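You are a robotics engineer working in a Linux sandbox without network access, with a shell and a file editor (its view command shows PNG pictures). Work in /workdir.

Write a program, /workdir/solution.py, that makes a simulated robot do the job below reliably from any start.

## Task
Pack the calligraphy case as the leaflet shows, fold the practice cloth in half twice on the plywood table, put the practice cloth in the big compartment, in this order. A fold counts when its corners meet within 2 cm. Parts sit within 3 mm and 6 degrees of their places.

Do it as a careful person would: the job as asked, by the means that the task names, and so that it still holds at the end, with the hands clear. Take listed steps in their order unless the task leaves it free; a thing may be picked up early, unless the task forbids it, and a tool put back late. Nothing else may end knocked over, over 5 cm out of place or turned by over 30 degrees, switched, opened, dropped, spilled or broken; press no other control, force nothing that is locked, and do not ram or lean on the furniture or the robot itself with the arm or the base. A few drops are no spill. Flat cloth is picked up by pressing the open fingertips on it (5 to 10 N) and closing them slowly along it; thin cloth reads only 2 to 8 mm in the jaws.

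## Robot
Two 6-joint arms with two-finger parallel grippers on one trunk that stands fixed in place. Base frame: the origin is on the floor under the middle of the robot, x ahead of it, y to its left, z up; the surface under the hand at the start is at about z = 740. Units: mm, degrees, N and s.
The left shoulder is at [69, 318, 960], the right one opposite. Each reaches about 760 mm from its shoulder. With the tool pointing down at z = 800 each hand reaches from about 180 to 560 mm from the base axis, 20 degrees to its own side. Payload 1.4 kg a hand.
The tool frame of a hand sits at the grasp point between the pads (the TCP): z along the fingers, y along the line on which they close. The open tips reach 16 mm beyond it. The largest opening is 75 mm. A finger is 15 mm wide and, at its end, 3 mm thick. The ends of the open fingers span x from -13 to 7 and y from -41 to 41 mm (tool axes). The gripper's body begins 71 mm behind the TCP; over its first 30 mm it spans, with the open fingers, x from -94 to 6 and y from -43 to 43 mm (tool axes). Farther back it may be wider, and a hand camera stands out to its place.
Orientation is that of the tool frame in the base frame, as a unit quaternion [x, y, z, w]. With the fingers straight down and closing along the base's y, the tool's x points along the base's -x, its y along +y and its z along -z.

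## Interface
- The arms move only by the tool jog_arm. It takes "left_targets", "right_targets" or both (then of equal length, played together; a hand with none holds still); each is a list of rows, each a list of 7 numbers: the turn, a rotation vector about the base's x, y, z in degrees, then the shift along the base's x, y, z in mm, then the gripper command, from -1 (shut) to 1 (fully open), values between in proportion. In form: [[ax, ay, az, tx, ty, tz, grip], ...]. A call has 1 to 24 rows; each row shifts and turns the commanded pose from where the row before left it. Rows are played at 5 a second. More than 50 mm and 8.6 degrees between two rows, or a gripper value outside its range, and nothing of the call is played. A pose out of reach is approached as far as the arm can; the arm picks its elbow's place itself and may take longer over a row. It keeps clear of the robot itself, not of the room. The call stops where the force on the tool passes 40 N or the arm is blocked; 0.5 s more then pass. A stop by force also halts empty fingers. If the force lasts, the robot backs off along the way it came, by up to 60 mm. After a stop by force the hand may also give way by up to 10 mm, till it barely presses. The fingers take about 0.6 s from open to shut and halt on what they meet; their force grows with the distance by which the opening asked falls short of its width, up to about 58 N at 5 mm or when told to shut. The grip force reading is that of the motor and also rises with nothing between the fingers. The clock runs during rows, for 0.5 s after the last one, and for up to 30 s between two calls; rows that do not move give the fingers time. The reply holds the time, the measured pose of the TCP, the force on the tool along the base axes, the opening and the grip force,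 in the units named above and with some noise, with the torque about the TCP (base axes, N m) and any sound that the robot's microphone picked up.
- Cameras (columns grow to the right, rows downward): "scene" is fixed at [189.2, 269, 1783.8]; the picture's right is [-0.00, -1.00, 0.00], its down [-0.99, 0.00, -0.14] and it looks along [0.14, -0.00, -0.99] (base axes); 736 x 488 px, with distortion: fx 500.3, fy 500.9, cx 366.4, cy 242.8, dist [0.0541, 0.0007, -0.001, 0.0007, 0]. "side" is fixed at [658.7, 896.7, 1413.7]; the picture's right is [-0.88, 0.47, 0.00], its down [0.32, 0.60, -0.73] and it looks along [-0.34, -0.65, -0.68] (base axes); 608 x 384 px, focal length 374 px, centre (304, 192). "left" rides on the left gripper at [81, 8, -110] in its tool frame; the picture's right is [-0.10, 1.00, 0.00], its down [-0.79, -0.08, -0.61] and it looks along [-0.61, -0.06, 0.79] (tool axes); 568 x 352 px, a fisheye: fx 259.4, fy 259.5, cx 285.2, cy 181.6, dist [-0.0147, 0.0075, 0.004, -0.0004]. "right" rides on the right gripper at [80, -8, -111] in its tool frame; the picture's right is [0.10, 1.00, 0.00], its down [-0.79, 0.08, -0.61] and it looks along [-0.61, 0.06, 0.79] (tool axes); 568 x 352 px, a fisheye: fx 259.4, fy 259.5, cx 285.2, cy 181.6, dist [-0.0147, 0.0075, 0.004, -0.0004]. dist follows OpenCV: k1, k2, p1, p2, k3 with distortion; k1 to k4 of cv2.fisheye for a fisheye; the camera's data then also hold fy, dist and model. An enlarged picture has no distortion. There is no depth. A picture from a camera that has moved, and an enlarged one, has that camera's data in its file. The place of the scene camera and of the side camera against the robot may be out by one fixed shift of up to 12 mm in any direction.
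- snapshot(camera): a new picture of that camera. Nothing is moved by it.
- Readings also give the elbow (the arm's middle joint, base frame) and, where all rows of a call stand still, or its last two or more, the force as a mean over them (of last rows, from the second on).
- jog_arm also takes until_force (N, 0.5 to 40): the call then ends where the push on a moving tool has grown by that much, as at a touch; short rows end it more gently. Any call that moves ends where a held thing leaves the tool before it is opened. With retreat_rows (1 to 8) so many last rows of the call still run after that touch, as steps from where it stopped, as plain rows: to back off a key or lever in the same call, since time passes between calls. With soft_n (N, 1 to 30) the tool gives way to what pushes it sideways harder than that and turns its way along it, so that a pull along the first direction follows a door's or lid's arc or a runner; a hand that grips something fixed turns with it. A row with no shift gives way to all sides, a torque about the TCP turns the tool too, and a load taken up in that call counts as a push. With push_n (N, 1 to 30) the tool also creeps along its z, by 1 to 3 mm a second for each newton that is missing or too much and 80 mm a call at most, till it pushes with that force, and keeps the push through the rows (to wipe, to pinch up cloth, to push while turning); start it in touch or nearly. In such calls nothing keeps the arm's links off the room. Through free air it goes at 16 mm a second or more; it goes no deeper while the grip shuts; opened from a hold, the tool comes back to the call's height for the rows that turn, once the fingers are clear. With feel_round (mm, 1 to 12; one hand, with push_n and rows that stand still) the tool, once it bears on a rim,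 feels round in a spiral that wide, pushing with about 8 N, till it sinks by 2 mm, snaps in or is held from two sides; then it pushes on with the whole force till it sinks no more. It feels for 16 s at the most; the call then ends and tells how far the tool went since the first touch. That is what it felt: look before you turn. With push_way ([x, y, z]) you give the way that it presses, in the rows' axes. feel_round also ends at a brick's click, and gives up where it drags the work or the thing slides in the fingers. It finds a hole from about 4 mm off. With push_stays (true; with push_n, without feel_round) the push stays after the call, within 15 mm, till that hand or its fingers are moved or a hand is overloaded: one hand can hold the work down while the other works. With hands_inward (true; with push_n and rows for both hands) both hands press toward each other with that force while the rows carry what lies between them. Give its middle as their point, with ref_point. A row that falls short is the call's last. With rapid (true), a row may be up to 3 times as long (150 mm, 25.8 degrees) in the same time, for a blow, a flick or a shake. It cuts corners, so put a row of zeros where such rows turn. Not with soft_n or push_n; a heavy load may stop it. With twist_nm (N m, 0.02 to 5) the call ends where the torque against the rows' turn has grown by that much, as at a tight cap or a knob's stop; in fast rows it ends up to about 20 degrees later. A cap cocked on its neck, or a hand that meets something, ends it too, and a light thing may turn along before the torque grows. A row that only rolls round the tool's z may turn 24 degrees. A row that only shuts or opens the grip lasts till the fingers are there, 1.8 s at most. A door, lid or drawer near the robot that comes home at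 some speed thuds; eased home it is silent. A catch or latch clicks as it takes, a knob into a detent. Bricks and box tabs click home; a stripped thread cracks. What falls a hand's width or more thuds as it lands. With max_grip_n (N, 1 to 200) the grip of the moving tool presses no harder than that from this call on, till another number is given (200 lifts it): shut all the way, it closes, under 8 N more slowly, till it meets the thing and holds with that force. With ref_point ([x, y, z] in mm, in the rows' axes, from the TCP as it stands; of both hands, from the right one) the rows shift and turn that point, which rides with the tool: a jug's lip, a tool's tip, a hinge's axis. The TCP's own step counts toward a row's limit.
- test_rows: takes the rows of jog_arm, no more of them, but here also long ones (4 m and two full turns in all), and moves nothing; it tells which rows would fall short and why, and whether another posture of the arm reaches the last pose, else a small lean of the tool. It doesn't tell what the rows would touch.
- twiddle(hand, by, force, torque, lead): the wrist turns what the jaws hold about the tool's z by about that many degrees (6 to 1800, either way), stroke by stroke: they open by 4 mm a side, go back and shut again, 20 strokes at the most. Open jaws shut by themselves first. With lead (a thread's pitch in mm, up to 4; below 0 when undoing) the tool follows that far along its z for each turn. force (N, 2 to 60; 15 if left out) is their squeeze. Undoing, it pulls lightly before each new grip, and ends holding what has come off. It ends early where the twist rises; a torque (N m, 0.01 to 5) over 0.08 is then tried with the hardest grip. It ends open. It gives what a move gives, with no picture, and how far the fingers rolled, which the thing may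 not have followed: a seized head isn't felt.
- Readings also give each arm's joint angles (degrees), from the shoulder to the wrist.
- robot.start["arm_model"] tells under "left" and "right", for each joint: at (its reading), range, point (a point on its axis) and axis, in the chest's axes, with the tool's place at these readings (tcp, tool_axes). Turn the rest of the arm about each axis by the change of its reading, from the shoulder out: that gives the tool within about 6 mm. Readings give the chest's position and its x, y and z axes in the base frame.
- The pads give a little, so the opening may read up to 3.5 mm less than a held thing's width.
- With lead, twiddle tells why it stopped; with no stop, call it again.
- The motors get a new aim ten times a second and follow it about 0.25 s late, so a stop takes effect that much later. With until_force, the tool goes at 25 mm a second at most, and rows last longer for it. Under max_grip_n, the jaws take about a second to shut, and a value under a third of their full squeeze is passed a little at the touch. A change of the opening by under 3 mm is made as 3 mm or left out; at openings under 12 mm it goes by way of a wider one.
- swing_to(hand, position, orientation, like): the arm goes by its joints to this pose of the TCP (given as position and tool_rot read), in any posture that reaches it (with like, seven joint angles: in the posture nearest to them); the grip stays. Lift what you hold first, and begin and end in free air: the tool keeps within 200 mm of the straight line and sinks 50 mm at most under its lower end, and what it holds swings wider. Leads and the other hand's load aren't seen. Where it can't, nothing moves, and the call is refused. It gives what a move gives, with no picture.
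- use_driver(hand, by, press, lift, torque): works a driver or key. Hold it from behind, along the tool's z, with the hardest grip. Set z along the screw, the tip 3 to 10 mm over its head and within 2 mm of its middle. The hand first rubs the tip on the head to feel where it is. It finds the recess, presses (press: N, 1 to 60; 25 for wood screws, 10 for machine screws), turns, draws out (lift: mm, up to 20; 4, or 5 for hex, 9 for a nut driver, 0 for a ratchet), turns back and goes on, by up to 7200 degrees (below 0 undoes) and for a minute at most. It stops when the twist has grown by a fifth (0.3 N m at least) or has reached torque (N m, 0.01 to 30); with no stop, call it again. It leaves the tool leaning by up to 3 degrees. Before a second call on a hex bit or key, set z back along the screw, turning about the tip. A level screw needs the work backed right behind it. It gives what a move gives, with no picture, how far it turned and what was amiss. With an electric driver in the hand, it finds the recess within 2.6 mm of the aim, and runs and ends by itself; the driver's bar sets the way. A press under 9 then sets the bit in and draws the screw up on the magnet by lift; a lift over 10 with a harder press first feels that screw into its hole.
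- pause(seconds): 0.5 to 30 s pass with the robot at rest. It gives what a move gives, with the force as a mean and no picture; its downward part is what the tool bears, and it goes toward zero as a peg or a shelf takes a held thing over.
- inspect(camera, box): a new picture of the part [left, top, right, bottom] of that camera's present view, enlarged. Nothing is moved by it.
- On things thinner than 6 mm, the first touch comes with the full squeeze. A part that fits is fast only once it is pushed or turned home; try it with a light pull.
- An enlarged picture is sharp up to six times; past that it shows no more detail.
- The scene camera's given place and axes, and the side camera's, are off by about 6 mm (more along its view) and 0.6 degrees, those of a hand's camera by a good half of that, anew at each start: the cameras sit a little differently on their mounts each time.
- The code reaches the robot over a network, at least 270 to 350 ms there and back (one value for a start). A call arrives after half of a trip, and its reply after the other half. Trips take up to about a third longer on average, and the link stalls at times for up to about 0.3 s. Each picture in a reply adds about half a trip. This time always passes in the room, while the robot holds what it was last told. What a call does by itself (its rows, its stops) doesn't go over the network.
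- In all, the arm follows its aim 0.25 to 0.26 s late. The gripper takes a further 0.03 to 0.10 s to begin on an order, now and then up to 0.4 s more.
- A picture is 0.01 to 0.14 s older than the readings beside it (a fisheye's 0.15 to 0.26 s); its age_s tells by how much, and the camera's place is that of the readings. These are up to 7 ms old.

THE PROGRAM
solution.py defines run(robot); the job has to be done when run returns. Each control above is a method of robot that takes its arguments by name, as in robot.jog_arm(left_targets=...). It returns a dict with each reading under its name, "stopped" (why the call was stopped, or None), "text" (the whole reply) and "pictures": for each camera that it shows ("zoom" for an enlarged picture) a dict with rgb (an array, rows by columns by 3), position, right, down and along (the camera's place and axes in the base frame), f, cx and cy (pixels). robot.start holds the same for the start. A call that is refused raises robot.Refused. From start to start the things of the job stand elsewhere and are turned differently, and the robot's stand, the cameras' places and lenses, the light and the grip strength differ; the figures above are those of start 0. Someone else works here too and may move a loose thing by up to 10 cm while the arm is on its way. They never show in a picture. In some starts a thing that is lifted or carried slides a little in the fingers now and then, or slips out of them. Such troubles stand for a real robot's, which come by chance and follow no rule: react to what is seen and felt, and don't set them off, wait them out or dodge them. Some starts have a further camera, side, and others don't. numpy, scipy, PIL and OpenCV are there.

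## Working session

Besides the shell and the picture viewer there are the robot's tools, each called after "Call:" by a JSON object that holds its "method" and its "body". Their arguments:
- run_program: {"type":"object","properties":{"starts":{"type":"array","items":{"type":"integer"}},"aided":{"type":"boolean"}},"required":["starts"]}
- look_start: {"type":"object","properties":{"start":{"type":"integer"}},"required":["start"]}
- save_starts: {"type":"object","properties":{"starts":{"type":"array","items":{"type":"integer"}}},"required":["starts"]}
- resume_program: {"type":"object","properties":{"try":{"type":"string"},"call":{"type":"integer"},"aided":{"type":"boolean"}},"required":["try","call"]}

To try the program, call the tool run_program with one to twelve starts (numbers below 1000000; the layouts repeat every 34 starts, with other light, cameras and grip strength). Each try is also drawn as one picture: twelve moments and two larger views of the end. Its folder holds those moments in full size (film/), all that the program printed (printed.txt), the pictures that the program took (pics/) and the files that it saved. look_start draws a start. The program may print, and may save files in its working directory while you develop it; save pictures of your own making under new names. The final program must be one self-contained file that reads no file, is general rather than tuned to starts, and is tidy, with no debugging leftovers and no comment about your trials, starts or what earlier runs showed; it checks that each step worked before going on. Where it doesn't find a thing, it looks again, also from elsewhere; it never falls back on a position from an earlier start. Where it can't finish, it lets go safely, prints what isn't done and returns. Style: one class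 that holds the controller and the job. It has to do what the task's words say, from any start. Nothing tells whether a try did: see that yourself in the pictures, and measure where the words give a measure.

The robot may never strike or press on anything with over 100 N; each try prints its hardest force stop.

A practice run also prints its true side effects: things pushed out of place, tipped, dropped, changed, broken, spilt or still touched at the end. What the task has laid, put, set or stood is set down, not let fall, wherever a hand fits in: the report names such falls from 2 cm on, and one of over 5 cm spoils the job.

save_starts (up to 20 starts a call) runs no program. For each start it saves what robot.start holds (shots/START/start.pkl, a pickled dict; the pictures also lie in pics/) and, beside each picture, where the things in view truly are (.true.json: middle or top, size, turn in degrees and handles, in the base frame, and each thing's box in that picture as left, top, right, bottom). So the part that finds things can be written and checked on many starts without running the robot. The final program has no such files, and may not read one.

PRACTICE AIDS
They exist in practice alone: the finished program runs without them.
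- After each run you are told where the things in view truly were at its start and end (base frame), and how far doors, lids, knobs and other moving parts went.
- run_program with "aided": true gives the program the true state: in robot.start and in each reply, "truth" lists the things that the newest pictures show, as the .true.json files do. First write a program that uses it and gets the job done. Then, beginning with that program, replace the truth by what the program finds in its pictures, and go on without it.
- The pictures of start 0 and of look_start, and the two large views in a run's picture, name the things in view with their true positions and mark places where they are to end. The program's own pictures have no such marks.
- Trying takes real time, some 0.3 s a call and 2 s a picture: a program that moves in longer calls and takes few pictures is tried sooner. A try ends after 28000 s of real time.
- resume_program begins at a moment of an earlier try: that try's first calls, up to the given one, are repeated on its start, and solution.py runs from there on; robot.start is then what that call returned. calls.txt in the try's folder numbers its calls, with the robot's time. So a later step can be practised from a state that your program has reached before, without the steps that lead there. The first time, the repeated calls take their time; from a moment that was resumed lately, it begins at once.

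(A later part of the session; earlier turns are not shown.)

```bash
cd /workdir && cat src/10_geometry.py src/40_control.py
```

```text
"""Pack the calligraphy case, fold the practice cloth twice and lay it in the big compartment.

The scene camera defines the world, with the table top at z = TABLE. Each arm is calibrated
against that world from what its own camera sees, and stays so through a Kalman filter. Things are
measured by fitting the edges of their solid models to the pictures. The left hand brings each part
to the big compartment, where the right hand takes it over and seats it. Both hands fold the cloth.

Units are mm, degrees and N. Poses are 4 x 4 matrices; most helpers also take stacks of them.
"""
from contextlib import suppress
from types import SimpleNamespace as Record

import cv2
import numpy as np
from scipy.ndimage import gaussian_filter1d
from scipy.spatial import ConvexHull
from scipy.spatial.transform import Rotation

cv2.setNumThreads(1)

X, Y, Z = 0, 1, 2
TABLE = 740.0
UP = np.array([0.0, 0.0, 1.0])


# ---------------------------------------------------------------------------------------- geometry

def norm(v):
    return np.linalg.norm(v, axis=-1)


def unit(v):
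    return v / np.maximum(norm(v), 1e-9)[..., None]


def turn(axis, angle):
    a = np.radians(np.asarray(angle, float))
    T = np.broadcast_to(np.eye(4), a.shape + (4, 4)).copy()
    i, j = (axis + 1) % 3, (axis + 2) % 3
    T[..., i, i] = T[..., j, j] = np.cos(a)
    T[..., j, i], T[..., i, j] = np.sin(a), -np.sin(a)
    return T


def shift(p):
    p = np.asarray(p, float)
    T = np.broadcast_to(np.eye(4), p.shape[:-1] + (4, 4)).copy()
    T[..., :3, 3] = p
    return T


def lift(height):
    return shift(np.multiply.outer(height, UP))


def origin(T):
    return T[..., :3, 3]


def inverse(T):
    out = np.broadcast_to(np.eye(4), T.shape).copy()
    out[..., :3, :3] = np.swapaxes(T[..., :3, :3], -1, -2)
    out[..., :3, 3] = -np.einsum('...ji,...j->...i', T[..., :3, :3], origin(T))
    return out


def apply(T, points):
    """One point or an array of points, carried by one pose or by each of a stack."""
    points = np.asarray(points, float)
    offset = origin(T) if points.ndim == 1 else origin(T)[..., None, :]
    return points @ np.swapaxes(T[..., :3, :3], -1, -2) + offset


def twist(v):
    """The pose of a rotation vector followed by a shift."""
    T = shift(v[3:])
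    T[:3, :3] = Rotation.from_rotvec(v[:3], degrees=True).as_matrix()
    return T


def untwist(T):
    turned = Rotation.from_matrix(T[..., :3, :3]).as_rotvec(degrees=True)
    return np.concatenate([turned, origin(T)], -1)


def heading(v):
    return np.degrees(np.arctan2(v[..., 1], v[..., 0]))


def angle_between(a, b):
    return np.degrees(np.arccos(np.clip((unit(a) * unit(b)).sum(-1), -1, 1)))


def grid(*axes):
    """All combinations of the given values, one array for each argument."""
    return [a.ravel() for a in np.meshgrid(*axes, indexing='ij')]


# -------------------------------------------------------------------------------------- kinematics

SIDE = {'left': 1, 'right': -1}
DOWN = turn(Y, 180)
JOINT_AXES = (Z, Y, Y, Y, X, Z)
LINKS = ((20, 0, 0), (0, 0, 264), (245, 0, 60), (0, 0, -74), (0, 0, 0))
WRIST = np.array([-44.0, 0.0, -166.3])
JOINT_LOW = np.array([-135.0, -84, -64, -173, -82, -113])
JOINT_HIGH = np.array([135.0, 113, 81, -7, 82, 113])
PARKED = np.array([75.0, 10, 0, -12, 0, 0])

# How far a command must lead a joint to move it against its friction, backward and forward, and
# the stiffness of the joints in N m a radian.
LEADS = np.array([[-0.35, -1.27, -0.9, -0.72, -0.72, -0.7], [0.35, 0.93, 0.66, 0.72, 0.72, 0.7]])
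STIFFNESS = np.array([80.0, 80, 80, 10, 10, 10])

# An arm's errors, six numbers each: joint offsets, their local part, bending under the hand's
# weight, backlash, the place of the shoulder and the place of the tool.
OFFSET, LOCAL, BEND, LASH, BASE, TOOL = (slice(k, k + 6) for k in range(0, 36, 6))
ERROR_MEAN = np.r_[np.zeros(12), 0, 0, 0, 0.65, 0.65, 0, -0.18, -0.1, -0.03, -0.2, -0.2, -0.45,
                   np.zeros(12)]
ERROR_SPREAD = np.r_[1, 1.5, 1.5, 2.5, 2, 2, 0.08, 0.1, 0.1, 0.2, 0.2, 0.25,
                     0, 0.05, 0.05, 0.25, 0.3, 0, 0.04, 0.05, 0.05, 0.1, 0.1, 0.2,
                     0.7, 0.9, 0.3, 9, 6, 5, 0.4, 0.4, 0.4, 2, 2, 4]


def shoulder(hand):
    return np.array([60.0, 300.0 * SIDE[hand], 960.0])


def chain(hand, q):
    """The frames of the six joints and of the tool."""
    frames = [shift(shoulder(hand)) @ turn(Z, q[..., 0])]
    for j, link in enumerate(LINKS, 1):
        frames.append(frames[-1] @ shift(link) @ turn(JOINT_AXES[j], q[..., j]))
    return frames + [frames[-1] @ DOWN @ shift(-WRIST)]


def forward(hand, q):
    return chain(hand, q)[-1]


def backward(hand, T):
    """The joint angles of a tool pose, with the elbow up; NaN out of reach."""
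    wrist = apply(T, WRIST) - shoulder(hand)
    azimuth = heading(wrist)
    M = turn(Z, -azimuth) @ T @ DOWN
    sway = np.arcsin(np.clip(-M[..., 1, 2], -1, 1))
    pitch = np.arctan2(M[..., 0, 2], M[..., 2, 2])
    roll = np.arctan2(M[..., 1, 0], M[..., 1, 1])
    out = norm(wrist[..., :2]) - 20 + 74 * np.sin(pitch)
    up = wrist[..., 2] + 74 * np.cos(pitch)
    upper, fore, span = 264.0, np.hypot(245, 60), np.hypot(out, up)
    with np.errstate(invalid='ignore'):
        rise = np.arccos((upper ** 2 + span ** 2 - fore ** 2) / (2 * upper * span))
        bend = np.arccos((upper ** 2 + fore ** 2 - span ** 2) / (2 * upper * fore))
    q1 = np.pi / 2 - np.arctan2(up, out) - rise
    q2 = np.pi / 2 + np.arctan2(60, 245) - bend
    return np.degrees(np.stack([np.radians(azimuth), q1, q2, pitch - q1 - q2, sway, roll], -1))


def levers(hand, q, point):
    """How far a point in tool axes rises for a radian of each joint."""
    frames = chain(hand, q)
    point = apply(frames[-1], point)
    return np.stack([np.cross(F[..., :3, axis], point - origin(F))[..., 2]
                     for F, axis in zip(frames, JOINT_AXES)], -1)


def joint_errors(hand, q, errors):
    """What the links' true angles differ from the readings by, backlash aside."""
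    return errors[OFFSET] + errors[LOCAL] - errors[BEND] * levers(hand, q, WRIST + 75 * UP) / 100


def stand(hand, errors):
    return shift(shoulder(hand)) @ twist(errors[BASE]) @ shift(-shoulder(hand))


def true_pose(hand, links, errors):
    """Where the tool truly is at these true angles of the links."""
    return stand(hand, errors) @ forward(hand, links) @ twist(errors[TOOL])


def true_links(hand, T, errors):
    return backward(hand, inverse(stand(hand, errors)) @ T @ inverse(twist(errors[TOOL])))


def hand_pose(position, yaw=0, tilt=0):
    """The tool turned by yaw from closing along y, its fingers tilted away from its camera."""
    return shift(position) @ turn(Z, yaw) @ turn(Y, -np.asarray(tilt, float)) @ DOWN


class Job:
    """The controller of the robot and the job that it does."""

    def __init__(self, robot):
        self.robot = robot
        self.random = np.random.default_rng(0)
        self.arms = {hand: self.new_arm(hand) for hand in SIDE}
        self.overhead = Record(pose=camera_pose(robot.start['pictures']['scene']))
        self.whites = {}
        self.case, self.board, self.rails, self.leaflet = (
            Record(shape=shape, pose=None) for shape in (CASE, BOARD, RAILS, LEAFLET))
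        self.trunk = Record(shape=TRUNK, pose=np.eye(4))
        self.table = None
        self.parts = make_parts()

    # ---------------------------------------------------------------------------------------- arms

    def new_arm(self, hand):
        start = self.robot.start
        pose = self.read_pose(start, hand)
        mount = inverse(pose) @ camera_pose(start['pictures'][hand])
        return Record(command=pose, q=backward(hand, pose), slack=np.zeros(6), grip=1.0,
                      gap=start[hand + '_finger_gap'], errors=ERROR_MEAN.copy(),
                      doubt=np.diag(ERROR_SPREAD ** 2), leads=LEADS.copy(), given_mount=mount,
                      mount=mount, held=None, hold=None, astray=False)

    @staticmethod
    def read_pose(reply, hand):
        T = shift(reply[hand + '_position'])
        T[:3, :3] = Rotation.from_quat(reply[hand + '_tool_rot']).as_matrix()
        return T

    def links(self, hand, errors=None):
        """The true angles of an arm's links."""
        arm = self.arms[hand]
        errors = arm.errors if errors is None else errors
        return arm.q + joint_errors(hand, arm.q, errors) + errors[LASH] * arm.slack

    def tool(self, hand):
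        return true_pose(hand, self.links(hand), self.arms[hand].errors)

    def readings_for(self, hand, links):
        errors = self.arms[hand].errors
        return links - joint_errors(hand, links - joint_errors(hand, links, errors), errors)

    def reach_margin(self, hand, T):
        """Degrees left to the nearest joint limit at these tool poses; negative out of reach."""
        errors = self.arms[hand].errors
        q = true_links(hand, T, errors) - errors[OFFSET]
        return np.nan_to_num(np.minimum(q - JOINT_LOW, JOINT_HIGH - q).min(-1), nan=-90.0)

    def note(self, reply):
        """Take over the readings of a reply. The local calibration fades with the way gone."""
        for hand, arm in self.arms.items():
            q = backward(hand, self.read_pose(reply, hand))
            gone = q - arm.q
            arm.q, arm.gap = q, reply[hand + '_finger_gap']
            kept = np.ones(36)
            kept[LOCAL] = np.exp(-norm(gone) / 50 - min(norm(gone), 1) / 12)
            arm.errors = arm.errors * kept
            arm.doubt = arm.doubt * np.outer(kept, kept) + np.diag((1 - kept ** 2) * ERROR_SPREAD ** 2)
        return reply

    def swing(self, hand, T):
        """Go through free air to a pose as it is read; this also fixes the commanded pose."""
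        arm = self.arms[hand]
        before = arm.q
        self.note(self.robot.swing_to(hand=hand, position=origin(T).tolist(),
                                      orientation=Rotation.from_matrix(T[:3, :3]).as_quat().tolist()))
        arm.command, arm.astray = T, False
        arm.slack = np.clip(arm.slack + (arm.q - before) / 0.25, -1, 1)

    @staticmethod
    def rows(start, poses, grip):
        before = np.concatenate([start[None], poses[:-1]])
        return np.c_[untwist(poses @ inverse(before))[:, :3], origin(poses) - origin(before),
                     np.broadcast_to(grip, len(poses))]

    def send(self, commands, grips=None, **options):
        """Play commanded poses, a row each, for one hand or both. False if they fell short.

        A stop makes the measured poses the commanded ones, for both arms.
        """
        rows = {hand: self.rows(self.arms[hand].command, poses, (grips or {}).get(hand, self.arms[hand].grip))
                for hand, poses in commands.items()}
        count = len(next(iter(commands.values())))
        for part in np.array_split(np.arange(count), -(-count // 24)):
            reply = self.note(self.robot.jog_arm(
                **{hand + '_targets': rows[hand][part].tolist() for hand in rows}, **options))
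            short = 'out of reach' in reply['text']
            for hand, arm in self.arms.items():
                if hand in rows:
                    arm.command, arm.grip = commands[hand][part[-1]], float(rows[hand][part[-1], 6])
                    arm.astray |= short or 'push_n' in options
                if reply['stopped'] or short and hand in rows:
                    arm.command = forward(hand, arm.q)
            if reply['stopped'] or short:
                return False
        return True

    def allowed(self, hand, T):
        """Whether the robot would let the tool go to a pose; it keeps well clear of its own body."""
        arm = self.arms[hand]
        aim = self.readings_for(hand, true_links(hand, shift((-4, 0, 0)) @ T, arm.errors))
        if np.isnan(aim).any():
            return True
        poses = forward(hand, np.linspace(backward(hand, arm.command), aim, 7)[1:])
        reply = self.robot.test_rows(**{hand + '_targets': self.rows(arm.command, poses, arm.grip).tolist()})
        return "robot's body" not in reply['text']

    def move(self, paths, pace=30.0, grips=None, learn=False):
        """Take one hand or both through true tool poses, by at most pace mm a row.

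        Each joint's command leads it by its friction and by what the load makes it sag, so that it
        arrives where it should. Slow moves through free air can teach the leads.
        """
        ways, counts = {}, 1
        for hand, path in paths.items():
            way = true_links(hand, np.reshape(path, (-1, 4, 4)), self.arms[hand].errors)
            if self.reach_margin(hand, np.reshape(path, (-1, 4, 4))).min() < -2.5:
                raise RuntimeError(f'a pose is out of the {hand} arm\'s reach')
            ways[hand] = way = np.vstack([self.links(hand), way])
            poses = forward(hand, way)
            steps = untwist(inverse(poses[:-1]) @ poses[1:])
            need = np.max([norm(steps[:, 3:]), 5 * norm(steps[:, :3]),
                           4 * np.abs(np.diff(way, axis=0)).max(1)], 0)
            counts = np.maximum(counts, np.ceil(need / pace).astype(int))
        aims = {}
        for hand, way in ways.items():
            arm = self.arms[hand]
            links = np.vstack([np.linspace(a, b, n + 1)[1:] for a, b, n in zip(way, way[1:], counts)])
            sense, offsets = np.zeros(6), []
            for leg in np.diff(way, axis=0):
                sense = np.where(np.abs(leg) > 0.04, np.sign(leg), sense)
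                arm.slack = np.where(sense == 0, arm.slack, sense)
                lead = (arm.leads[0] * (1 - sense) + arm.leads[1] * (1 + sense)) / 2
                offsets.append(lead - arm.errors[LASH] * arm.slack)
            aim = self.readings_for(hand, links) + np.repeat(offsets, counts, 0)
            if arm.held:
                torque = arm.held.mass * 9.81 * levers(hand, links, origin(arm.hold)) / 1000
                aim += np.degrees(torque / STIFFNESS)
            aim = np.clip(aim, JOINT_LOW + 0.3, JOINT_HIGH - 0.3)
            aims[hand] = np.vstack([backward(hand, arm.command), aim, aim[-1]])
        done = self.send(self.within_row_limits(aims), grips)
        for hand, way in ways.items():
            leg, short = way[-1] - way[-2], np.clip(way[-1] - self.links(hand), -0.6, 0.6)
            if done and learn:
                leads = self.arms[hand].leads + 0.35 * short * np.array([leg < -0.3, leg > 0.3])
                self.arms[hand].leads = LEADS * np.clip(leads / LEADS, 0.5, 1.7)
        return done

    @staticmethod
    def within_row_limits(aims):
        """Commanded poses along joint angles, with every step that is too long for a row halved."""
        while True:
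            poses = {hand: forward(hand, q) for hand, q in aims.items()}
            steps = np.array([untwist(inverse(T[:-1]) @ T[1:]) for T in poses.values()])
            long = np.flatnonzero(((norm(steps[..., :3]) > 8.4) | (norm(steps[..., 3:]) > 49)).any(0))
            if not len(long):
                return {hand: T[1:] for hand, T in poses.items()}
            aims = {hand: np.insert(q, long + 1, (q[long] + q[long + 1]) / 2, 0)
                    for hand, q in aims.items()}

    def set_gap(self, hand, gap, rows=1, **options):
        """Open or shut the fingers to a gap, over so many rows, with the arm at rest."""
        arm = self.arms[hand]
        grips = np.linspace(arm.grip, np.clip(gap / 37.5 - 1, -1, 1), rows + 1)[1:]
        return self.send({hand: np.repeat(arm.command[None], rows, 0)}, {hand: grips}, **options)

    def bodies(self, but=None):
        """The things whose places are known."""
        things = [self.case, self.board, self.rails, *self.parts]
        return [thing for thing in things if thing.pose is not None and thing is not but]

    def obstacles(self, but=None):
        return widened(height_field([*self.bodies(but), self.leaflet, self.trunk]), 2)

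    def raised(self, hand, T, height):
        """The pose that much higher, and tilted or drawn inward where the arm needs that."""
        bearing = turn(Z, heading(origin(T) - shoulder(hand)))
        lean, inward = grid(np.arange(-30, 61, 2), (0, 0.3, 0.6))
        poses = (shift(origin(T)) @ bearing @ shift(height * np.c_[-inward, 0 * lean, 1 + 0 * lean])
                 @ turn(Y, -lean) @ inverse(bearing) @ shift(-origin(T)) @ T)
        cost = np.abs(lean) + 60 * inward - 100 * np.minimum(self.reach_margin(hand, poses), 2.5)
        return poses[cost.argmin()]

    def route(self, hand, T):
        """The lowest and straightest way to a pose that keeps the hand and its load clear."""
        arm, here = self.arms[hand], self.tool(hand)
        field = self.obstacles(arm.held)
        points = hand_points(arm.gap, 75 - arm.gap)[0]
        if arm.held:
            points = np.vstack([points, apply(arm.hold, arm.held.skin[:300])])
        best = (-np.inf, None)
        for rise, inward in sorted(zip(*grid(np.arange(0, 200, 10), (0, 50, 100, 150))), key=sum):
            level = min(here[2, 3], T[2, 3]) + rise
            path = [self.raised(hand, E, level - E[2, 3]) if level > E[2, 3] else E for E in (here, T)]
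            if inward:
                middle = true_pose(hand, true_links(hand, np.array(path), arm.errors).mean(0), arm.errors)
                path.insert(1, shift(inward * unit((shoulder(hand) - origin(middle)) * (1, 1, 0))) @ middle)
            if self.reach_margin(hand, np.array(path)).min() > -2:
                links = true_links(hand, np.array(path), arm.errors)
                way = np.linspace(links[:-1], links[1:], 24).reshape(-1, 6)
                room = headroom(field, apply(true_pose(hand, way, arm.errors), points)).min()
                if room > best[0] + 3 or room > 16:
                    best = room, path
                if room > 16:
                    break
        return [*(best[1] or []), T]

    def travel(self, hand, T, gap=None):
        """Go to a pose through free air. If the command has gone astray, fix it on arrival."""
        arm = self.arms[hand]
        grips = None if gap is None else {hand: min(gap / 37.5 - 1, 1)}
        done = self.move({hand: self.route(hand, T)}, 24 if arm.held else 36, grips)
        if done and (arm.astray or norm(origin(self.tool(hand) - T)) > 9):
            with suppress(self.robot.Refused):
                self.swing(hand, forward(hand, arm.q))
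        return done

    def park(self, hand, bearing=PARKED[0]):
        """Take an arm out of the way, to its own side."""
        q = np.r_[SIDE[hand] * bearing, PARKED[1:]]
        arm = self.arms[hand]
        if np.abs(arm.q - q)[1:4].max() > 8 or SIDE[hand] * arm.q[0] < bearing - 8:
            self.travel(hand, true_pose(hand, q, arm.errors))

    # ------------------------------------------------------------------------------------- cameras

    def white(self, camera, picture):
        if camera not in self.whites:
            self.whites[camera] = white_point(picture['rgb'])
        return self.whites[camera]

    def scene_view(self, centre=None, width=None):
        """A picture from above: all of it, or enlarged so that it spans width mm about a point."""
        if centre is None:
            picture = self.robot.snapshot(camera='scene')['pictures']['scene']
            return make_view(picture, self.overhead, white=self.white('scene', picture))
        lens = self.robot.start['pictures']['scene']
        size = np.array(lens['rgb'].shape[1::-1], float)
        seen = apply(inverse(self.overhead.pose), centre)
        box = size * np.clip(width * lens['f'] / seen[2] / size[0], 1 / 6, 1)
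        corner = np.clip(pixels(lens, seen) - box / 2, 0, size - box)
        reply = self.robot.inspect(camera='scene', box=np.r_[corner, corner + box].astype(int).tolist())
        picture = reply['pictures']['zoom']
        given = inverse(camera_pose(lens)) @ camera_pose(picture)
        return make_view(picture, self.overhead, given, self.whites['scene'])

    def hand_view(self, hand):
        """A picture from a hand at rest, on a carrier that stands for the tool."""
        arm = self.arms[hand]
        for _ in range(4):
            picture = self.robot.snapshot(camera=hand)['pictures'][hand]
            pose = camera_pose(picture) @ inverse(arm.given_mount)
            crept = norm(origin(pose) - origin(forward(hand, arm.q)))
            arm.q = backward(hand, pose)
            if crept < 1.0:
                break
        return make_view(picture, Record(pose=self.tool(hand)), arm.mount, self.white(hand, picture),
                         [gripper_blocker(arm.gap)])

    def tool_doubt(self, hand):
        """How the tool's pose varies with the arm's errors, and the covariance that results."""
        arm = self.arms[hand]
        back = inverse(self.tool(hand))
        varied = [true_pose(hand, self.links(hand, e), e) for e in arm.errors + 0.01 * np.eye(36)]
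        slope = untwist(back @ np.array(varied)).T / 0.01
        return slope, slope @ arm.doubt @ slope.T + np.diag([0.02] * 3 + [0.05] * 3) ** 2

    def localise(self, hand, view, landmarks, others=()):
        """Find the tool's pose from the landmarks in its picture and calibrate the arm with it."""
        arm, tool = self.arms[hand], view.carrier
        slope, doubt = self.tool_doubt(hand)
        expected, best = tool.pose, None
        spread = np.sqrt(np.diag(doubt))
        blur = view.picture['f'] * (np.radians(spread[:3].max()) + spread[3:].max() / 250)
        span = float(np.clip(2 * blur, 4, 30))
        for attempt in range(16 if span > 10 else 4):
            scatter = self.random.multivariate_normal(np.zeros(6), doubt) * min(attempt, 2) * 0.6
            tool.pose = expected @ twist(scatter)
            if span > 10 or attempt:
                u, v = np.degrees(best_slide(view, landmarks, max(span, 10), others) / view.picture['f'])
                tool.pose = tool.pose @ view.mount @ twist([v, -u, 0, 0, 0, 0]) @ inverse(view.mount)
            reaches = [r for r in (10, 7, 5) if r < span or attempt] + [4, 3, 2]
            fit = align([view], landmarks, [unknown(tool, doubt, expected)], reaches, others, 6)
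            fit.met, fit.pose = fit.share @ fit.count / max(fit.count.sum(), 1), tool.pose
            if best is None or fit.met > best.met:
                best = fit
            if best.met > 0.75:
                break
        found = best.met > 0.6 and best.count.sum() > 40
        if found:
            gain = arm.doubt @ slope.T
            weight = best.information @ np.linalg.inv(np.eye(6) + doubt @ best.information)
            arm.errors = arm.errors + gain @ np.linalg.solve(doubt, untwist(inverse(expected) @ best.pose))
            left = arm.doubt - gain @ weight @ gain.T
            arm.doubt = (left + left.T) / 2
        tool.pose = self.tool(hand)
        return found

    def find_mount(self, hand, picture):
        """Fit the camera's place on the hand to the outline of the fingers."""
        arm = self.arms[hand]
        fingers = Record(shape=finger_outline(arm.gap), pose=np.eye(4))
        camera = Record(pose=None)
        view, best = make_view(picture, camera), (0, arm.mount)
        for depth in (0, 3, -3):
            camera.pose = arm.given_mount @ lift(depth)
            slide = best_slide(view, [fingers], 16, spacing=3) * 115 / picture['f']
            camera.pose = camera.pose @ shift([*-slide, 0])
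            prior = unknown(camera, [0.3] * 3 + [3] * 3, arm.given_mount)
            fit = align([view], [fingers], [prior], [6, 4, 3, 2, 2], spacing=2)
            best = max(best, (fit.share[0], camera.pose), key=lambda pair: pair[0])
        arm.mount = best[1]
        return best[0]

    # --------------------------------------------------------------------------- case, board, arms

    def find_furniture(self):
        """Locate the case and the board; their known sizes also set the scene camera right."""
        flat = [1e-3, 1e-3, 3, 20, 20, 1e-3]
        given = self.overhead.pose
        for _ in range(3):
            whole = self.scene_view()
            self.case.pose = find_slab(whole, 240, 366, 24, lambda rgb: tints(rgb)[..., 0])
            self.board.pose = find_slab(whole, 330, 240, BOARD_TOP, lambda rgb: tints(rgb) @ (-1, 1, 0))
            bodies = [self.case, self.board]
            unknowns = [unknown(body, flat) for body in bodies]
            unknowns.append(unknown(self.overhead, [0.5, 0.5, 0.4, 4, 4, 8], given))
            align([whole], bodies, unknowns, [4, 3, 2, 2], spacing=3)
            views = [self.scene_view(origin(body.pose), 600) for body in bodies]
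            fit = align(views, bodies, unknowns, [4, 3, 2, 2], spacing=3)
            if fit.share.min() > 0.55:
                self.rails.pose = self.board.pose
                self.leaflet.pose = find_leaflet(whole, self.case)
                self.table = find_table(whole, bodies)
                return whole
        raise RuntimeError('the case or the parts board was not found')

    def landmarks(self):
        return [self.case, self.board]

    def gaze(self, hand, target, height, swivel=0.0, tilt=10.0):
        """A tool pose at a height over the table, with the camera looking toward the target."""
        yaw = heading(target - shoulder(hand))
        for back in range(0, 400, 20):
            place = apply(turn(Z, yaw), (-back, 0, 0)) + (*target[:2], TABLE + height)
            T = hand_pose(place, yaw + swivel, tilt)
            if self.reach_margin(hand, T) > 4:
                break
        return T

    def calibrate(self, hand):
        """Show the case to an arm's camera from several poses, then the board to the left one."""
        side, case, board = SIDE[hand], self.case.pose, self.board.pose
        stops = [(apply(case, (-40, 60 * side, 0)), 190, 0, 10),
                 (apply(case, (-60, 40 + 90 * side, 0)), 140, 40 * side, 25),
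                 (apply(case, (-30, 70 + 130 * side, 0)), 130, -30 * side, 0)]
        if hand == 'left':
            stops += [(apply(board, (-30, -60, 0)), 190, 0, 10), (apply(board, (0, 0, 0)), 160, 40, 25)]
        found = 0
        for number, stop in enumerate(stops):
            self.swing(hand, self.gaze(hand, *stop))
            self.note(self.robot.pause(seconds=1.0))
            view = self.hand_view(hand)
            if not number:
                self.find_mount(hand, view.picture)
                view.mount = self.arms[hand].mount
            found += self.localise(hand, view, self.landmarks(), self.bodies())
        if found < 2:
            raise RuntimeError(f'the {hand} camera does not recognise the case')
```

```bash
cd /workdir && cat dev/trace_.py dev/build.py dev/ed.py dev/sol_pack.py dev/m.py dev/crop.py
```

```text
"""dev only: logging of the part handling"""
from rig import *
import rig
def tru(name):
    t=STATE.truth if isinstance(STATE.truth,list) else STATE.truth.get('things',[]) if STATE.truth else []
    key={'beige brush':'beige writing brush','brown brush':'brown writing brush','paperweight':'brass paperweight','paste pot':'seal paste pot','ink stone':'ink stone','pot cover':'paste pot cover','stone cover':'ink stone cover','seal':'stone seal','ink bottle':'black ink bottle'}.get(name)
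    return [(x['centre'],x['yaw'],x['tilt']) for x in t if x['name']==key]
def pose(T): return 'None' if T is None else f'{origin(T).round(1)} yaw {heading(T[:3,0]):.1f} lean {angle_between(T[:3,2],UP):.1f}'
def save(view,bodies,tag,others=(),scale=2):
    os.makedirs('ov',exist_ok=True); cv2.imwrite(f'ov/{STATE.n:04d}_{tag}.jpg',draw(view,[b for b in bodies if b.pose is not None],scale,others),[cv2.IMWRITE_JPEG_QUALITY,88])
def rec(r,part,view,spot,reach,field,others,expected=None):
    log('recognise',part.name,f'merit {r.merit:.2f}',[(round(float(f.edges),2),round(float(f.colour),2)) for f in r.fits[:5]],pose(r.pose),'moved',None if expected is None else (origin(r.pose)-origin(expected)).round(1),'true',tru(part.name))
    if expected is not None: save(view,[part],'rec',others)
after(M,'recognise',rec)
def planned(r,s,part): 
    T=part.pose@r.entry.pose; log('PLAN',part.name,r.hand,'grasp',origin(r.grasp.pose).round(1),'cost',r.grasp.cost,'' if r.entry is r.grasp else 'ASKEW %s'%untwist(inverse(r.grasp.pose)@r.entry.pose).round(),'tool',origin(T).round(),'tilt',round(angle_between(T[:3,2],-UP)),'q',true_links(r.hand,T,s.arms[r.hand].errors).round())
after(Job,'plan',planned)
after(Job,'destination',lambda r,s,part,plan:log('dest',pose(inverse(s.case.pose)@r[0]),r[1]))
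after(Job,'pick',lambda r,s,part,plan:log('PICK',part.name,r,'gap',s.arms[plan.hand].gap))
def pre_hold(s,hand,view,resting=False): return s.arms[hand].hold,time.process_time()
def held(r,p,s,hand,view,resting=False):
    arm=s.arms[hand]; part=arm.held; d=untwist(arm.hold@inverse(p[0])); d[3:]=origin(arm.hold)-origin(p[0])
    txt=''
    if hand=='right' and not resting:
        f=s.misfit(part,part.pose); txt=f'beside {f.beside:.2f} above {f.above:.1f} off {untwist(inverse(f.seat)@part.pose)}'
    log('hold',hand,r,LAST.fit.count,LAST.fit.share,'change',d,txt,'cpu',round(time.process_time()-p[1],2),'true',tru(part.name),'est',pose(part.pose)); save(view,[part,s.case,s.board],'hold',s.bodies(part))
after(Job,'measure_hold',held,pre_hold)
after(Job,'insert',lambda r,s,hand,part:log('INSERT',part.name,r))
def packed(r,s,part):
    f=s.misfit(part,part.pose); log('PACKED',part.name,f'beside {f.beside:.2f} above {f.above:.2f}')
after(Job,'pack',packed)
after(Job,'set_gap',lambda r,s,hand,gap,*a,**k:log('gap',hand,gap,'->',s.arms[hand].gap))
after(Job,'survey',lambda r,s:log('SURVEY',[(p.name,None if p.pose is None else origin(p.pose).round().tolist()) for p in s.parts if not p.packed]))
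def guarded(robot,fn):
    robot=Recorder(robot); job=STATE.job=Job(robot)
    try: fn(job)
    except Exception as e:
        log(traceback.format_exc()); print('FAILED',repr(e)[:200],'at call',STATE.n)
after(Job,'aim',lambda r,s,hand,part,seat:log('aim mm',(r[0]*r[1])[[1,3,4,5]]))
def checkpoint(job,tag):
    d={k:v for k,v in vars(job).items() if k!='robot'}; pickle.dump((d,job.robot.start),open(f'ck_{STATE.n}_{tag}.pkl','wb'))
def restore(job,f):
    d,start=pickle.load(open(f,'rb')); new=make_parts()
    for p,o in zip(new,d['parts']): p.pose,p.packed=o.pose,o.packed
    for k,shape in (('case',CASE),('board',BOARD),('rails',RAILS),('leaflet',LEAFLET),('trunk',TRUNK)): d[k].shape=shape
    d['parts']=new; vars(job).update(d); job.robot.start=start
import glob
open('/workdir/dev/main.py','w').write(''.join(open(f).read() for f in sorted(glob.glob('/workdir/src/[0-9]*.py'))))
def sub(f,a,b):
    f='/workdir/src/'+f; s=open(f).read(); assert s.count(a)==1,(f,a,s.count(a)); open(f,'w').write(s.replace(a,b))
def between(f,a,b,new):
    """replace from the start of a up to the start of b"""
    f='/workdir/src/'+f; s=open(f).read(); assert s.count(a)==1,(f,a,s.count(a)); i=s.index(a); j=s.index(b,i+1) if b else len(s); open(f,'w').write(s[:i]+new+s[j:])
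import sys; sys.path.insert(0,'/workdir/dev')
from trace_ import *
def work(job):
    job.prepare()
    for k,part in enumerate(job.parts):
        checkpoint(job,f'p{k}')
        job.pack(part)
    checkpoint(job,'packed')
def run(robot): guarded(robot,work)
import sys,glob,os; sys.path.insert(0,'/workdir/dev')
from mont import mont
fs=[f for a in sys.argv[3:] for f in sorted(glob.glob(a))]
mont(fs,int(sys.argv[1]),'/workdir/view/a.png',float(sys.argv[2]),[os.path.basename(f)[:-4] for f in fs])
import sys,glob,cv2,numpy as np,os
cols=int(sys.argv[1]); x0,y0,x1,y1=map(int,sys.argv[2].split(',')); sc=float(sys.argv[3]); ims=[]
for f in sys.argv[4:]:
    im=cv2.imread(f)[y0:y1,x0:x1]; im=cv2.resize(im,None,fx=sc,fy=sc,interpolation=cv2.INTER_CUBIC); im=np.uint8(np.clip(im*(215./np.percentile(im,99)),0,255))
    cv2.putText(im,f.split('start')[1][:-4],(3,14),0,.5,(0,255,255),1); ims.append(im)
while len(ims)%cols: ims.append(0*ims[0])
cv2.imwrite('/workdir/view/a.png',np.vstack([np.hstack(ims[i:i+cols]) for i in range(0,len(ims),cols)]))
```

```bash
cd /workdir && cat src/50_find.py src/60_parts.py
```

```text
    def prepare(self):
        for hand in SIDE:
            self.swing(hand, forward(hand, PARKED * [SIDE[hand], 1, 1, 1, 1, 1]))
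        self.survey()
        for hand in ('right', 'left'):
            self.calibrate(hand)
            self.park(hand, 20)

    # ------------------------------------------------------------------------------- finding parts

    def look(self, hand):
        """A picture from a hand, set right by the case and the board, and whether those were seen."""
        arm, view = self.arms[hand], self.hand_view(hand)
        if arm.held:
            arm.held.pose = self.tool(hand) @ arm.hold
        view.placed = self.localise(hand, view, self.landmarks(), self.bodies())
        if arm.held:
            arm.held.pose = self.tool(hand) @ arm.hold
        return view

    def search(self, part, view, enlarge):
        """Seek a part all over the table in a picture; its pose is None if it is not there."""
        others = self.bodies(part)
        field, blanked = height_field(others), [*others, self.leaflet]
        ranked = sorted((guesses(part, view, spot, part.radius, 3, field, blanked)[0]
                         for spot in colour_spots(part, view, self.table, blanked)),
                        key=lambda guess: -guess.score)
        best, tried = Record(merit=0.65, pose=None), []
        for guess in ranked:
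            spot = origin(guess.pose)
            if guess.score > 0.15 and best.merit < 1 and all(norm(spot - old) > 15 for old in tried):
                tried.append(spot)
                close = self.scene_view(spot, 240 + 1.5 * part.radius) if enlarge else view
                best = max(best, recognise(part, close, spot, 12, field, others), key=lambda f: f.merit)
        part.pose = best.pose

    def survey(self):
        """Find the furniture and the loose parts from above."""
        for hand in SIDE:
            if self.table is not None:
                self.park(hand)
        before = self.case.pose
        whole = self.find_furniture()
        loose = [part for part in self.parts
                 if not part.packed and all(part is not arm.held for arm in self.arms.values())]
        for part in self.parts:
            if part.packed:
                part.pose = self.case.pose @ inverse(before) @ part.pose
        for part in loose:
            part.pose = None
        for part in loose:
            self.search(part, whole, True)

    def seek(self, part):
        """Look for a lost part from above, then through the hands' cameras."""
        self.survey()
        spots = [('left', self.board, (0, 0, 0)), ('right', self.case, (0, -60, 0)),
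                 ('left', self.board, (0, -260, 0)), ('right', self.case, (0, 180, 0)),
                 ('left', self.board, (-120, 100, 0)), ('left', self.board, (160, 60, 0))]
        for hand, body, spot in spots:
            if part.pose is None:
                self.take_turn(hand)
                self.travel(hand, self.gaze(hand, apply(body.pose, spot), 170, tilt=-5), 75)
                self.search(part, self.look(hand), False)
        if part.pose is None:
            raise RuntimeError(f'the {part.name} was not found')

    def inspect_part(self, hand, part):
        """Measure a resting part from close by. False, and no pose, if it is not about there."""
        view, others = self.look(hand), self.bodies(part)
        fit = recognise(part, view, origin(part.pose), 15, height_field(others), others, part.pose)
        if fit.merit < 0.6:
            part.pose = None
        return view

    # -------------------------------------------------------------------------------- planning moves

    def seats(self, part):
        """Every pose in which the part would be packed."""
        base = self.case.pose if part.base is None else squared(part.base.pose, UP)
        packed = [other for other in self.parts if other.packed and other.name == part.name]
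        spins = turn(Z, np.arange(0, 360, 360 / (part.symmetry or 12)))
        return np.array([base @ seat @ spin for seat in part.seats for spin in spins
                         if all(norm(origin(base @ seat) - origin(o.pose)) > 20
                                for o in packed if o is not part)])

    def misfit(self, part, pose):
        """The seat nearest to a pose, how far the pose is beside it at most, and how far above."""
        seats = self.seats(part)
        if not part.symmetry:
            seats = seats[:1] @ turn(Z, heading((inverse(seats[0]) @ pose)[:3, 0]))
        points = part.shape.points[part.shape.points[:, 2] < 12 - part.height / 2 + 0.1]
        off = apply(pose, points) - apply(seats, points)
        k = norm(off).max(1).argmin()
        return Record(seat=seats[k], beside=norm(off[k, :, :2]).max(), above=off[k, :, 2].max())

    def stops(self, part, field):
        """Free, level places where the part can be set down on its way, and what each costs."""
        floors = [(self.case.pose @ shift(COMPARTMENT + (x, y, 0)), 0)
                  for x in (-65, 0, 65) for y in (-35, 0, 40)]
        if len(part.stances) > 1:
            floors += [(self.board.pose @ shift((x, y, BOARD_TOP)), 5)
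                       for x, y in ((-110, -60), (-20, -60), (70, -60), (110, 40))]
        poses, costs = [], []
        for floor, cost in floors:
            for number, stance in enumerate(part.stances):
                depth = apply(stance, part.shape.points)[:, 2].min()
                for yaw in range(0, 360, 30):
                    poses.append(floor @ turn(Z, yaw) @ lift(-depth) @ stance)
                    costs.append(cost + 5 * number)
        poses = np.array(poses)
        free = headroom(widened(field, 8), apply(poses, part.skin[::3])).min(1) > -1
        return poses[free], np.array(costs, float)[free]

    def strain(self, hand, T, spans, field):
        """What it costs to open or close the fingers at tool poses; infinite where it cannot be."""
        tilt = angle_between(T[..., :3, 2], -UP)
        spans = np.broadcast_to(np.ceil(spans), tilt.shape)
        margin, room = np.full(tilt.shape, -1.0), np.full(tilt.shape, -1.0)
        near = (tilt < 66) & (spans < 67)
        margin[near] = np.minimum(self.reach_margin(hand, T[near]),
                                  self.reach_margin(hand, lift(14) @ T[near]))
        for span in np.unique(spans[margin > 2]):
            points, keep_off = hand_points(span, 10)
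            chosen = np.argwhere((margin > 2) & (spans == span))
            for chunk in np.array_split(chosen, 1 + len(chosen) // 2000):
                index = tuple(chunk.T)
                room[index] = (headroom(field, apply(T[index], points)) - keep_off).min(1)
        cost = 0.1 + (tilt / 12) ** 2 + np.maximum(0, 10 - margin) + 2 * np.maximum(0, 2 - room)
        return np.where(room > 0, cost, np.inf)

    def ways_askew(self, part, hand, onward, field):
        """A few ways to take a part that no square grasp suits, with their costs."""
        ways = []
        for grasp, cost in zip(part.grasps, onward):
            T = part.pose @ grasp.pose
            if np.isfinite(cost) and T[2, 2] < -0.5 and abs(T[2, 1]) < 0.5:
                poses, costs = askew(part, grasp)
                costs = costs + cost + self.strain(hand, poses, grasp.width, field)
                ways += [(c, pose, grasp) for c, pose in zip(costs, poses) if np.isfinite(c)]
        found = []
        for cost, pose, grasp in sorted(ways, key=lambda way: way[0]):
            entry = straddled(part, grasp, pose)
            if entry and np.isfinite(self.strain(hand, part.pose @ entry.pose[None], entry.span, field)):
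                found.append(Record(cost=cost, hand=hand, grasp=grasp, entry=entry))
            if len(found) == 30:
                break
        return found

    def plan(self, part):
        """The first grasp on the cheapest way to the part's seat, by way of stops where needed."""
        field = self.obstacles(part)
        stops, tolls = self.stops(part, field)
        seats = lift(part.drop) @ self.seats(part)
        poses = np.concatenate([stops, seats, part.pose[None]])
        holds, spans, prices = (np.array([getattr(grasp, key) for grasp in part.grasps])
                                for key in ('pose', 'span', 'cost'))
        strains = {hand: self.strain(hand, poses[:, None] @ holds, spans, field) + prices
                   for hand in SIDE}
        strains['left'][len(stops):-1] = np.inf
        strains['right'][len(stops):-1] *= np.where(prices < 10, 4, np.inf)
        to_go = np.r_[np.full(len(stops), np.inf), np.zeros(len(seats))]
        for _ in range(4):
            onward = {hand: (strain[:-1] + to_go[:, None]).min(0) for hand, strain in strains.items()}
            totals = np.array([strains[hand] + onward[hand] for hand in SIDE])
            to_go[:len(stops)] = totals[:, :len(stops)].min((0, 2)) + tolls + 25
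        ways = [Record(cost=cost, hand=hand, grasp=grasp, entry=grasp)
                for hand, costs in zip(SIDE, totals[:, -1])
                for grasp, cost in zip(part.grasps, costs) if np.isfinite(cost)]
        if len(ways) < 3:
            for hand in SIDE:
                ways += self.ways_askew(part, hand, onward[hand] + prices + 10, field)
        for way in sorted(ways, key=lambda way: way.cost + 12 * part.missed.count((way.hand, id(way.grasp)))):
            if self.allowed(way.hand, part.pose @ way.entry.pose):
                return Record(**vars(way), source=part.pose, to_go=to_go, stops=len(stops),
                              places=inverse(self.case.pose) @ poses[:-1])
        raise RuntimeError(f'no hand can take the {part.name} where it lies')

    def destination(self, part, plan):
        """The best place for the part as the hand now holds it, and whether that is its seat."""
        places, field = self.case.pose @ plan.places, self.obstacles(part)
        for hold, slack in ((inverse(self.arms[plan.hand].hold), 1.5), (plan.grasp.pose, 0)):
            costs = self.strain(plan.hand, lift(slack) @ places @ hold, plan.grasp.width, field)
            costs[plan.stops:] *= np.inf if plan.hand == 'left' or plan.grasp.cost >= 10 else 4
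            costs += np.minimum(plan.to_go, 1000)
            for k in np.argsort(costs)[:np.isfinite(costs).sum()]:
                if self.allowed(plan.hand, places[k] @ hold):
                    return places[k], k >= plan.stops
        return plan.source, False

    def opening(self, T, width, field):
        """The widest gap, of a few, with which the fingers fit round the part at this tool pose."""
        for extra in (24, 18, 14):
            points, keep_off = hand_points(width, extra + 2)
            if width + extra <= 75 and (headroom(field, apply(lift(1.5) @ T, points)) > keep_off).all():
                return width + extra
        return min(width + 10, 75)

    # -------------------------------------------------------------------------------- handling parts

    def take_turn(self, hand):
        self.park('left' if hand == 'right' else 'right', 20)

    def run_up(self, hand, T, above):
        """A pose about at one above another, from which every joint has some way to go."""
        errors = self.arms[hand].errors
        links, start = true_links(hand, np.array([T, above]), errors)
        way = np.nan_to_num(start - links)
        way = np.where(way < 0, -1, 1) * np.maximum(np.abs(way), (0.6, 0.6, 0.6, 0.8, 0.8, 1.0))
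        return true_pose(hand, links + way, errors)

    def measure_hold(self, hand, view, resting=False):
        """Fit the pose of the held part in the hand. False if it is not seen there.

        A brush's pitch hardly shows, and does not count: it pivots level as it is laid down.
        """
        arm = self.arms[hand]
        part, tool = arm.held, self.tool(hand)
        others, expected, fits = self.bodies(part), tool @ arm.hold, []
        pitches, loose = ((0,), 0.02) if part.drop else ((0, 12, -12), 1)
        for spread, slips in ((0.5, [(0, 0)]), (4, grid(pitches, (0, 1)))):
            for pitch, slide in np.reshape(slips, (2, -1)).T:
                part.pose = tool @ turn(Y, pitch) @ arm.hold
                doubt = doubt_about(part.pose, tool, [0.7, 3 * spread * loose, 0.7, spread, 0.4, spread])
                if resting:
                    floor = doubt_about(part.pose, shift(origin(part.pose)), [99, 99, 99, 99, 99, 0.4])
                    spreads = [1, (2 + spread) * loose, 1.5, 1 + spread, 0.6, 1 + spread]
                    doubt = doubt_about(part.pose, tool, spreads)
                    doubt = np.linalg.inv(np.linalg.inv(doubt) + np.linalg.inv(floor))
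                if slide:
                    steps = project(view, origin(part.pose) + np.array([tool[:3, 0], 0 * UP]))
                    way = steps[0] - steps[1]
                    slid = best_slide(view, [part], 24, others, 4) @ way / (way @ way)
                    part.pose = shift(slid * tool[:3, 0]) @ part.pose
                reaches = [9, 6, 4, 3, 2] if spread > 1 else [5, 3, 2]
                fit = align([view], [part], [unknown(part, doubt, expected)], reaches, others, 3)
                fits.append(Record(edges=fit.share[0] - 0.06 * len(fits[:1]), pose=part.pose))
            if fits[0].edges > 0.8:
                break
        best = max(fits, key=lambda fit: fit.edges)
        part.pose = best.pose if best.edges > 0.4 else expected
        arm.hold = inverse(tool) @ part.pose
        return best.edges > 0.4

    def holds(self, hand, width):
        return width - 5 < self.arms[hand].gap < width + 4

    def pick(self, part, plan):
        """Take up a part. False if it was not as planned, and the hand is empty."""
        hand, grasp, entry = plan.hand, plan.grasp, plan.entry
        arm, field = self.arms[hand], self.obstacles(part)
        self.take_turn(hand)
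        if not self.travel(hand, self.raised(hand, part.pose @ entry.pose, HOVER), max(entry.span + 14, 45)):
            part.missed.append((hand, id(grasp)))
            return False
        self.inspect_part(hand, part)
        if part.pose is None:
            return False
        part.pose = nearest_twin(part, part.pose, plan.source)
        T, change = part.pose @ entry.pose, untwist(inverse(plan.source) @ part.pose)
        if (norm(change[:3]) > 12 or norm(change[3:]) > 10
                or np.isinf(self.strain(hand, lift(0.7) @ T[None], entry.span, field))):
            return False
        gap, outward = self.opening(T, entry.span, field), unit(UP - T[2, 1] * T[:3, 1])
        above = shift(headroom_needed(part, T) * outward) @ T
        if self.reach_margin(hand, above) < 1:
            above = lift(14) @ T
        for _ in range(3):
            self.move({hand: [self.run_up(hand, above, lift(10) @ above), above]}, 6,
                      {hand: gap / 37.5 - 1}, learn=True)
            if norm(origin(self.tool(hand) - above)[:2]) < (gap - entry.span) / 6:
                break
        self.move({hand: T}, 6)
        if self.tool(hand)[2, 3] > T[2, 3] + 1.2:
            self.move({hand: T}, 6)
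        if norm(origin(self.tool(hand) - T)) < 5:
            self.set_gap(hand, grasp.width - 1, 3 if entry is grasp else 8)
            self.set_gap(hand, 0, 2)
        rolled = part.shape.polished and (arm.gap > 16.6) != (grasp.width > 17)
        if rolled or not self.holds(hand, grasp.width):
            if self.holds(hand, grasp.width):
                part.pose = part.pose @ turn(X, 90)
            else:
                part.missed.append((hand, id(grasp)))
            self.release(hand, gap)
            self.inspect_part(hand, part)
            return False
        hold = inverse(self.tool(hand)) @ part.pose
        hold = squared(hold, np.array([0.0, 1, 0]), hold[:3, :3] @ grasp.pose[:3, 1])
        arm.held, arm.hold = part, shift((0, -apply(hold, origin(grasp.pose))[1], 0)) @ hold
        self.measure_hold(hand, self.look(hand), resting=entry is grasp)
        return True

    def release(self, hand, gap):
        """Open the fingers to a gap and lift the hand clear."""
        arm = self.arms[hand]
        if arm.held:
            arm.held.pose = self.tool(hand) @ arm.hold
        arm.grip, arm.held = max(arm.grip, (arm.gap - 4) / 37.5 - 1), None
        self.set_gap(hand, gap, 4)
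        here = self.tool(hand)
        self.move({hand: [self.raised(hand, here, height) for height in (12, HOVER + 10)]}, 10)

    def set_down(self, hand, T):
        """Lower the held part onto a floor, with the tool at this pose."""
        for _ in range(2):
            if not self.move({hand: [self.run_up(hand, lift(7) @ T, lift(17) @ T), lift(7) @ T]}, 7, learn=True):
                return
            if norm(origin(self.tool(hand) - T) - 7 * UP) < 3:
                break
        for depth in (1.5, 3, 5):
            if not self.move({hand: lift(-depth) @ T}, 3) or self.tool(hand)[2, 3] < T[2, 3] + 1:
                return

    def aim(self, hand, part, seat):
        """The turns of shoulder and wrist that put the held part on its pocket's rim, centred.

        Also gives how many mm a degree of each joint moves the part.
        """
        arm = self.arms[hand]
        links = self.links(hand) + np.vstack([np.zeros(6), 0.1 * np.eye(6)])
        poses = inverse(seat) @ true_pose(hand, links, arm.errors) @ arm.hold
        foot = part.height / 2 * UP
        miss = np.c_[apply(poses, -foot) + foot - part.depth * UP,
                     part.radius * poses[:, 1, 0] if part.symmetry else links[:, 5] - links[0, 5]]
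        slope, turns, used = (miss[1:] - miss[0]) / 0.1, np.zeros(6), [1, 3, 4, 5]
        turns[used] = np.linalg.solve(slope[used].T, -miss[0])
        return turns, norm(slope)

    def insert(self, hand, part):
        """Line the held part up over its seat and lower it in. False if it did not go in.

        The joints stick and slip, so the fewer move, the better the aim: the wrist alone lines
        the part up, and the shoulder alone takes it past the rim.
        """
        arm, shoulder_only = self.arms[hand], np.eye(6)[1]
        for _ in range(5):
            seat = self.misfit(part, part.pose).seat
            T = lift(part.depth) @ seat @ inverse(arm.hold)
            if self.reach_margin(hand, T) < 1:
                return False
            links = true_links(hand, T, arm.errors)
            per_mm = shoulder_only * np.degrees(1 / levers(hand, links, origin(arm.hold))[1])
            T = true_pose(hand, links + 6.5 * per_mm, arm.errors)
            path = [self.run_up(hand, T, lift(10) @ T), T]
            for nudge in range(9):
                if not self.move({hand: path}, 5, learn=True):
                    return False
                view = self.look(hand)
                if not view.placed or not self.measure_hold(hand, view):
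                    return False
                turns, reach = self.aim(hand, part, seat)
                wrong = np.abs(turns) * reach > (0.8 if part.drop else 0.4) + 0.04 * nudge
                lost = abs(turns[1] / per_mm[1] + 6.5) > 6
                wrong[1] = False
                if lost or not wrong.any():
                    break
                end = self.links(hand) + turns * wrong
                start = end - np.sign(turns) * wrong * np.maximum(np.abs(turns), 0.6)
                path = true_pose(hand, np.array([start, end]), arm.errors)
            if lost or np.abs(turns * reach)[3:].max() > 1.6:
                continue
            past_rim = true_pose(hand, self.links(hand) + turns * shoulder_only - 2.5 * per_mm, arm.errors)
            if not self.move({hand: [past_rim, lift(part.drop - 2) @ seat @ inverse(arm.hold)]}, 3):
                return False
            self.measure_hold(hand, self.look(hand))
            fit = self.misfit(part, part.pose)
            if fit.above < part.drop + 2.5 and fit.beside < 2.4:
                return True
        return False

    def carry(self, part, plan):
        """Bring the held part to its seat or to a stop on the way, and let go of it there."""
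        hand, arm, width = plan.hand, self.arms[plan.hand], plan.grasp.width
        self.move({hand: [self.raised(hand, self.tool(hand), height) for height in (8, HOVER)]}, 8)
        for _ in range(4):
            if not self.holds(hand, width):
                break
            place, final = self.destination(part, plan)
            hover = self.raised(hand, place @ inverse(arm.hold), HOVER - 10 + final * part.depth)
            if not self.travel(hand, hover):
                continue
            view = self.look(hand)
            if not view.placed:
                self.survey()
                continue
            self.measure_hold(hand, view)
            if self.reach_margin(hand, place @ inverse(arm.hold)) < 1:
                continue
            if not final:
                self.set_down(hand, place @ inverse(arm.hold))
            elif not self.insert(hand, part):
                plan.to_go[plan.stops:] += 40
                self.move({hand: self.raised(hand, self.tool(hand), 20)}, 8)
                continue
            if self.holds(hand, width):
                self.release(hand, self.opening(self.tool(hand), width, self.obstacles(part)))
                part.pose = self.misfit(part, part.pose).seat if final else part.pose
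                self.inspect_part(hand, part)
                return
        if self.holds(hand, width):
            raise RuntimeError(f'the {part.name} could not be set down')
        self.release(hand, 75)
        part.pose = None

    def pack(self, part):
        for _ in range(12):
            if part.pose is None:
                self.seek(part)
            fit = self.misfit(part, part.pose)
            part.packed = fit.beside < 2.8 and fit.above < 2.5
            if part.packed:
                return
            plan = self.plan(part)
            if self.pick(part, plan):
                self.carry(part, plan)
        raise RuntimeError(f'the {part.name} would not go into its place')
```

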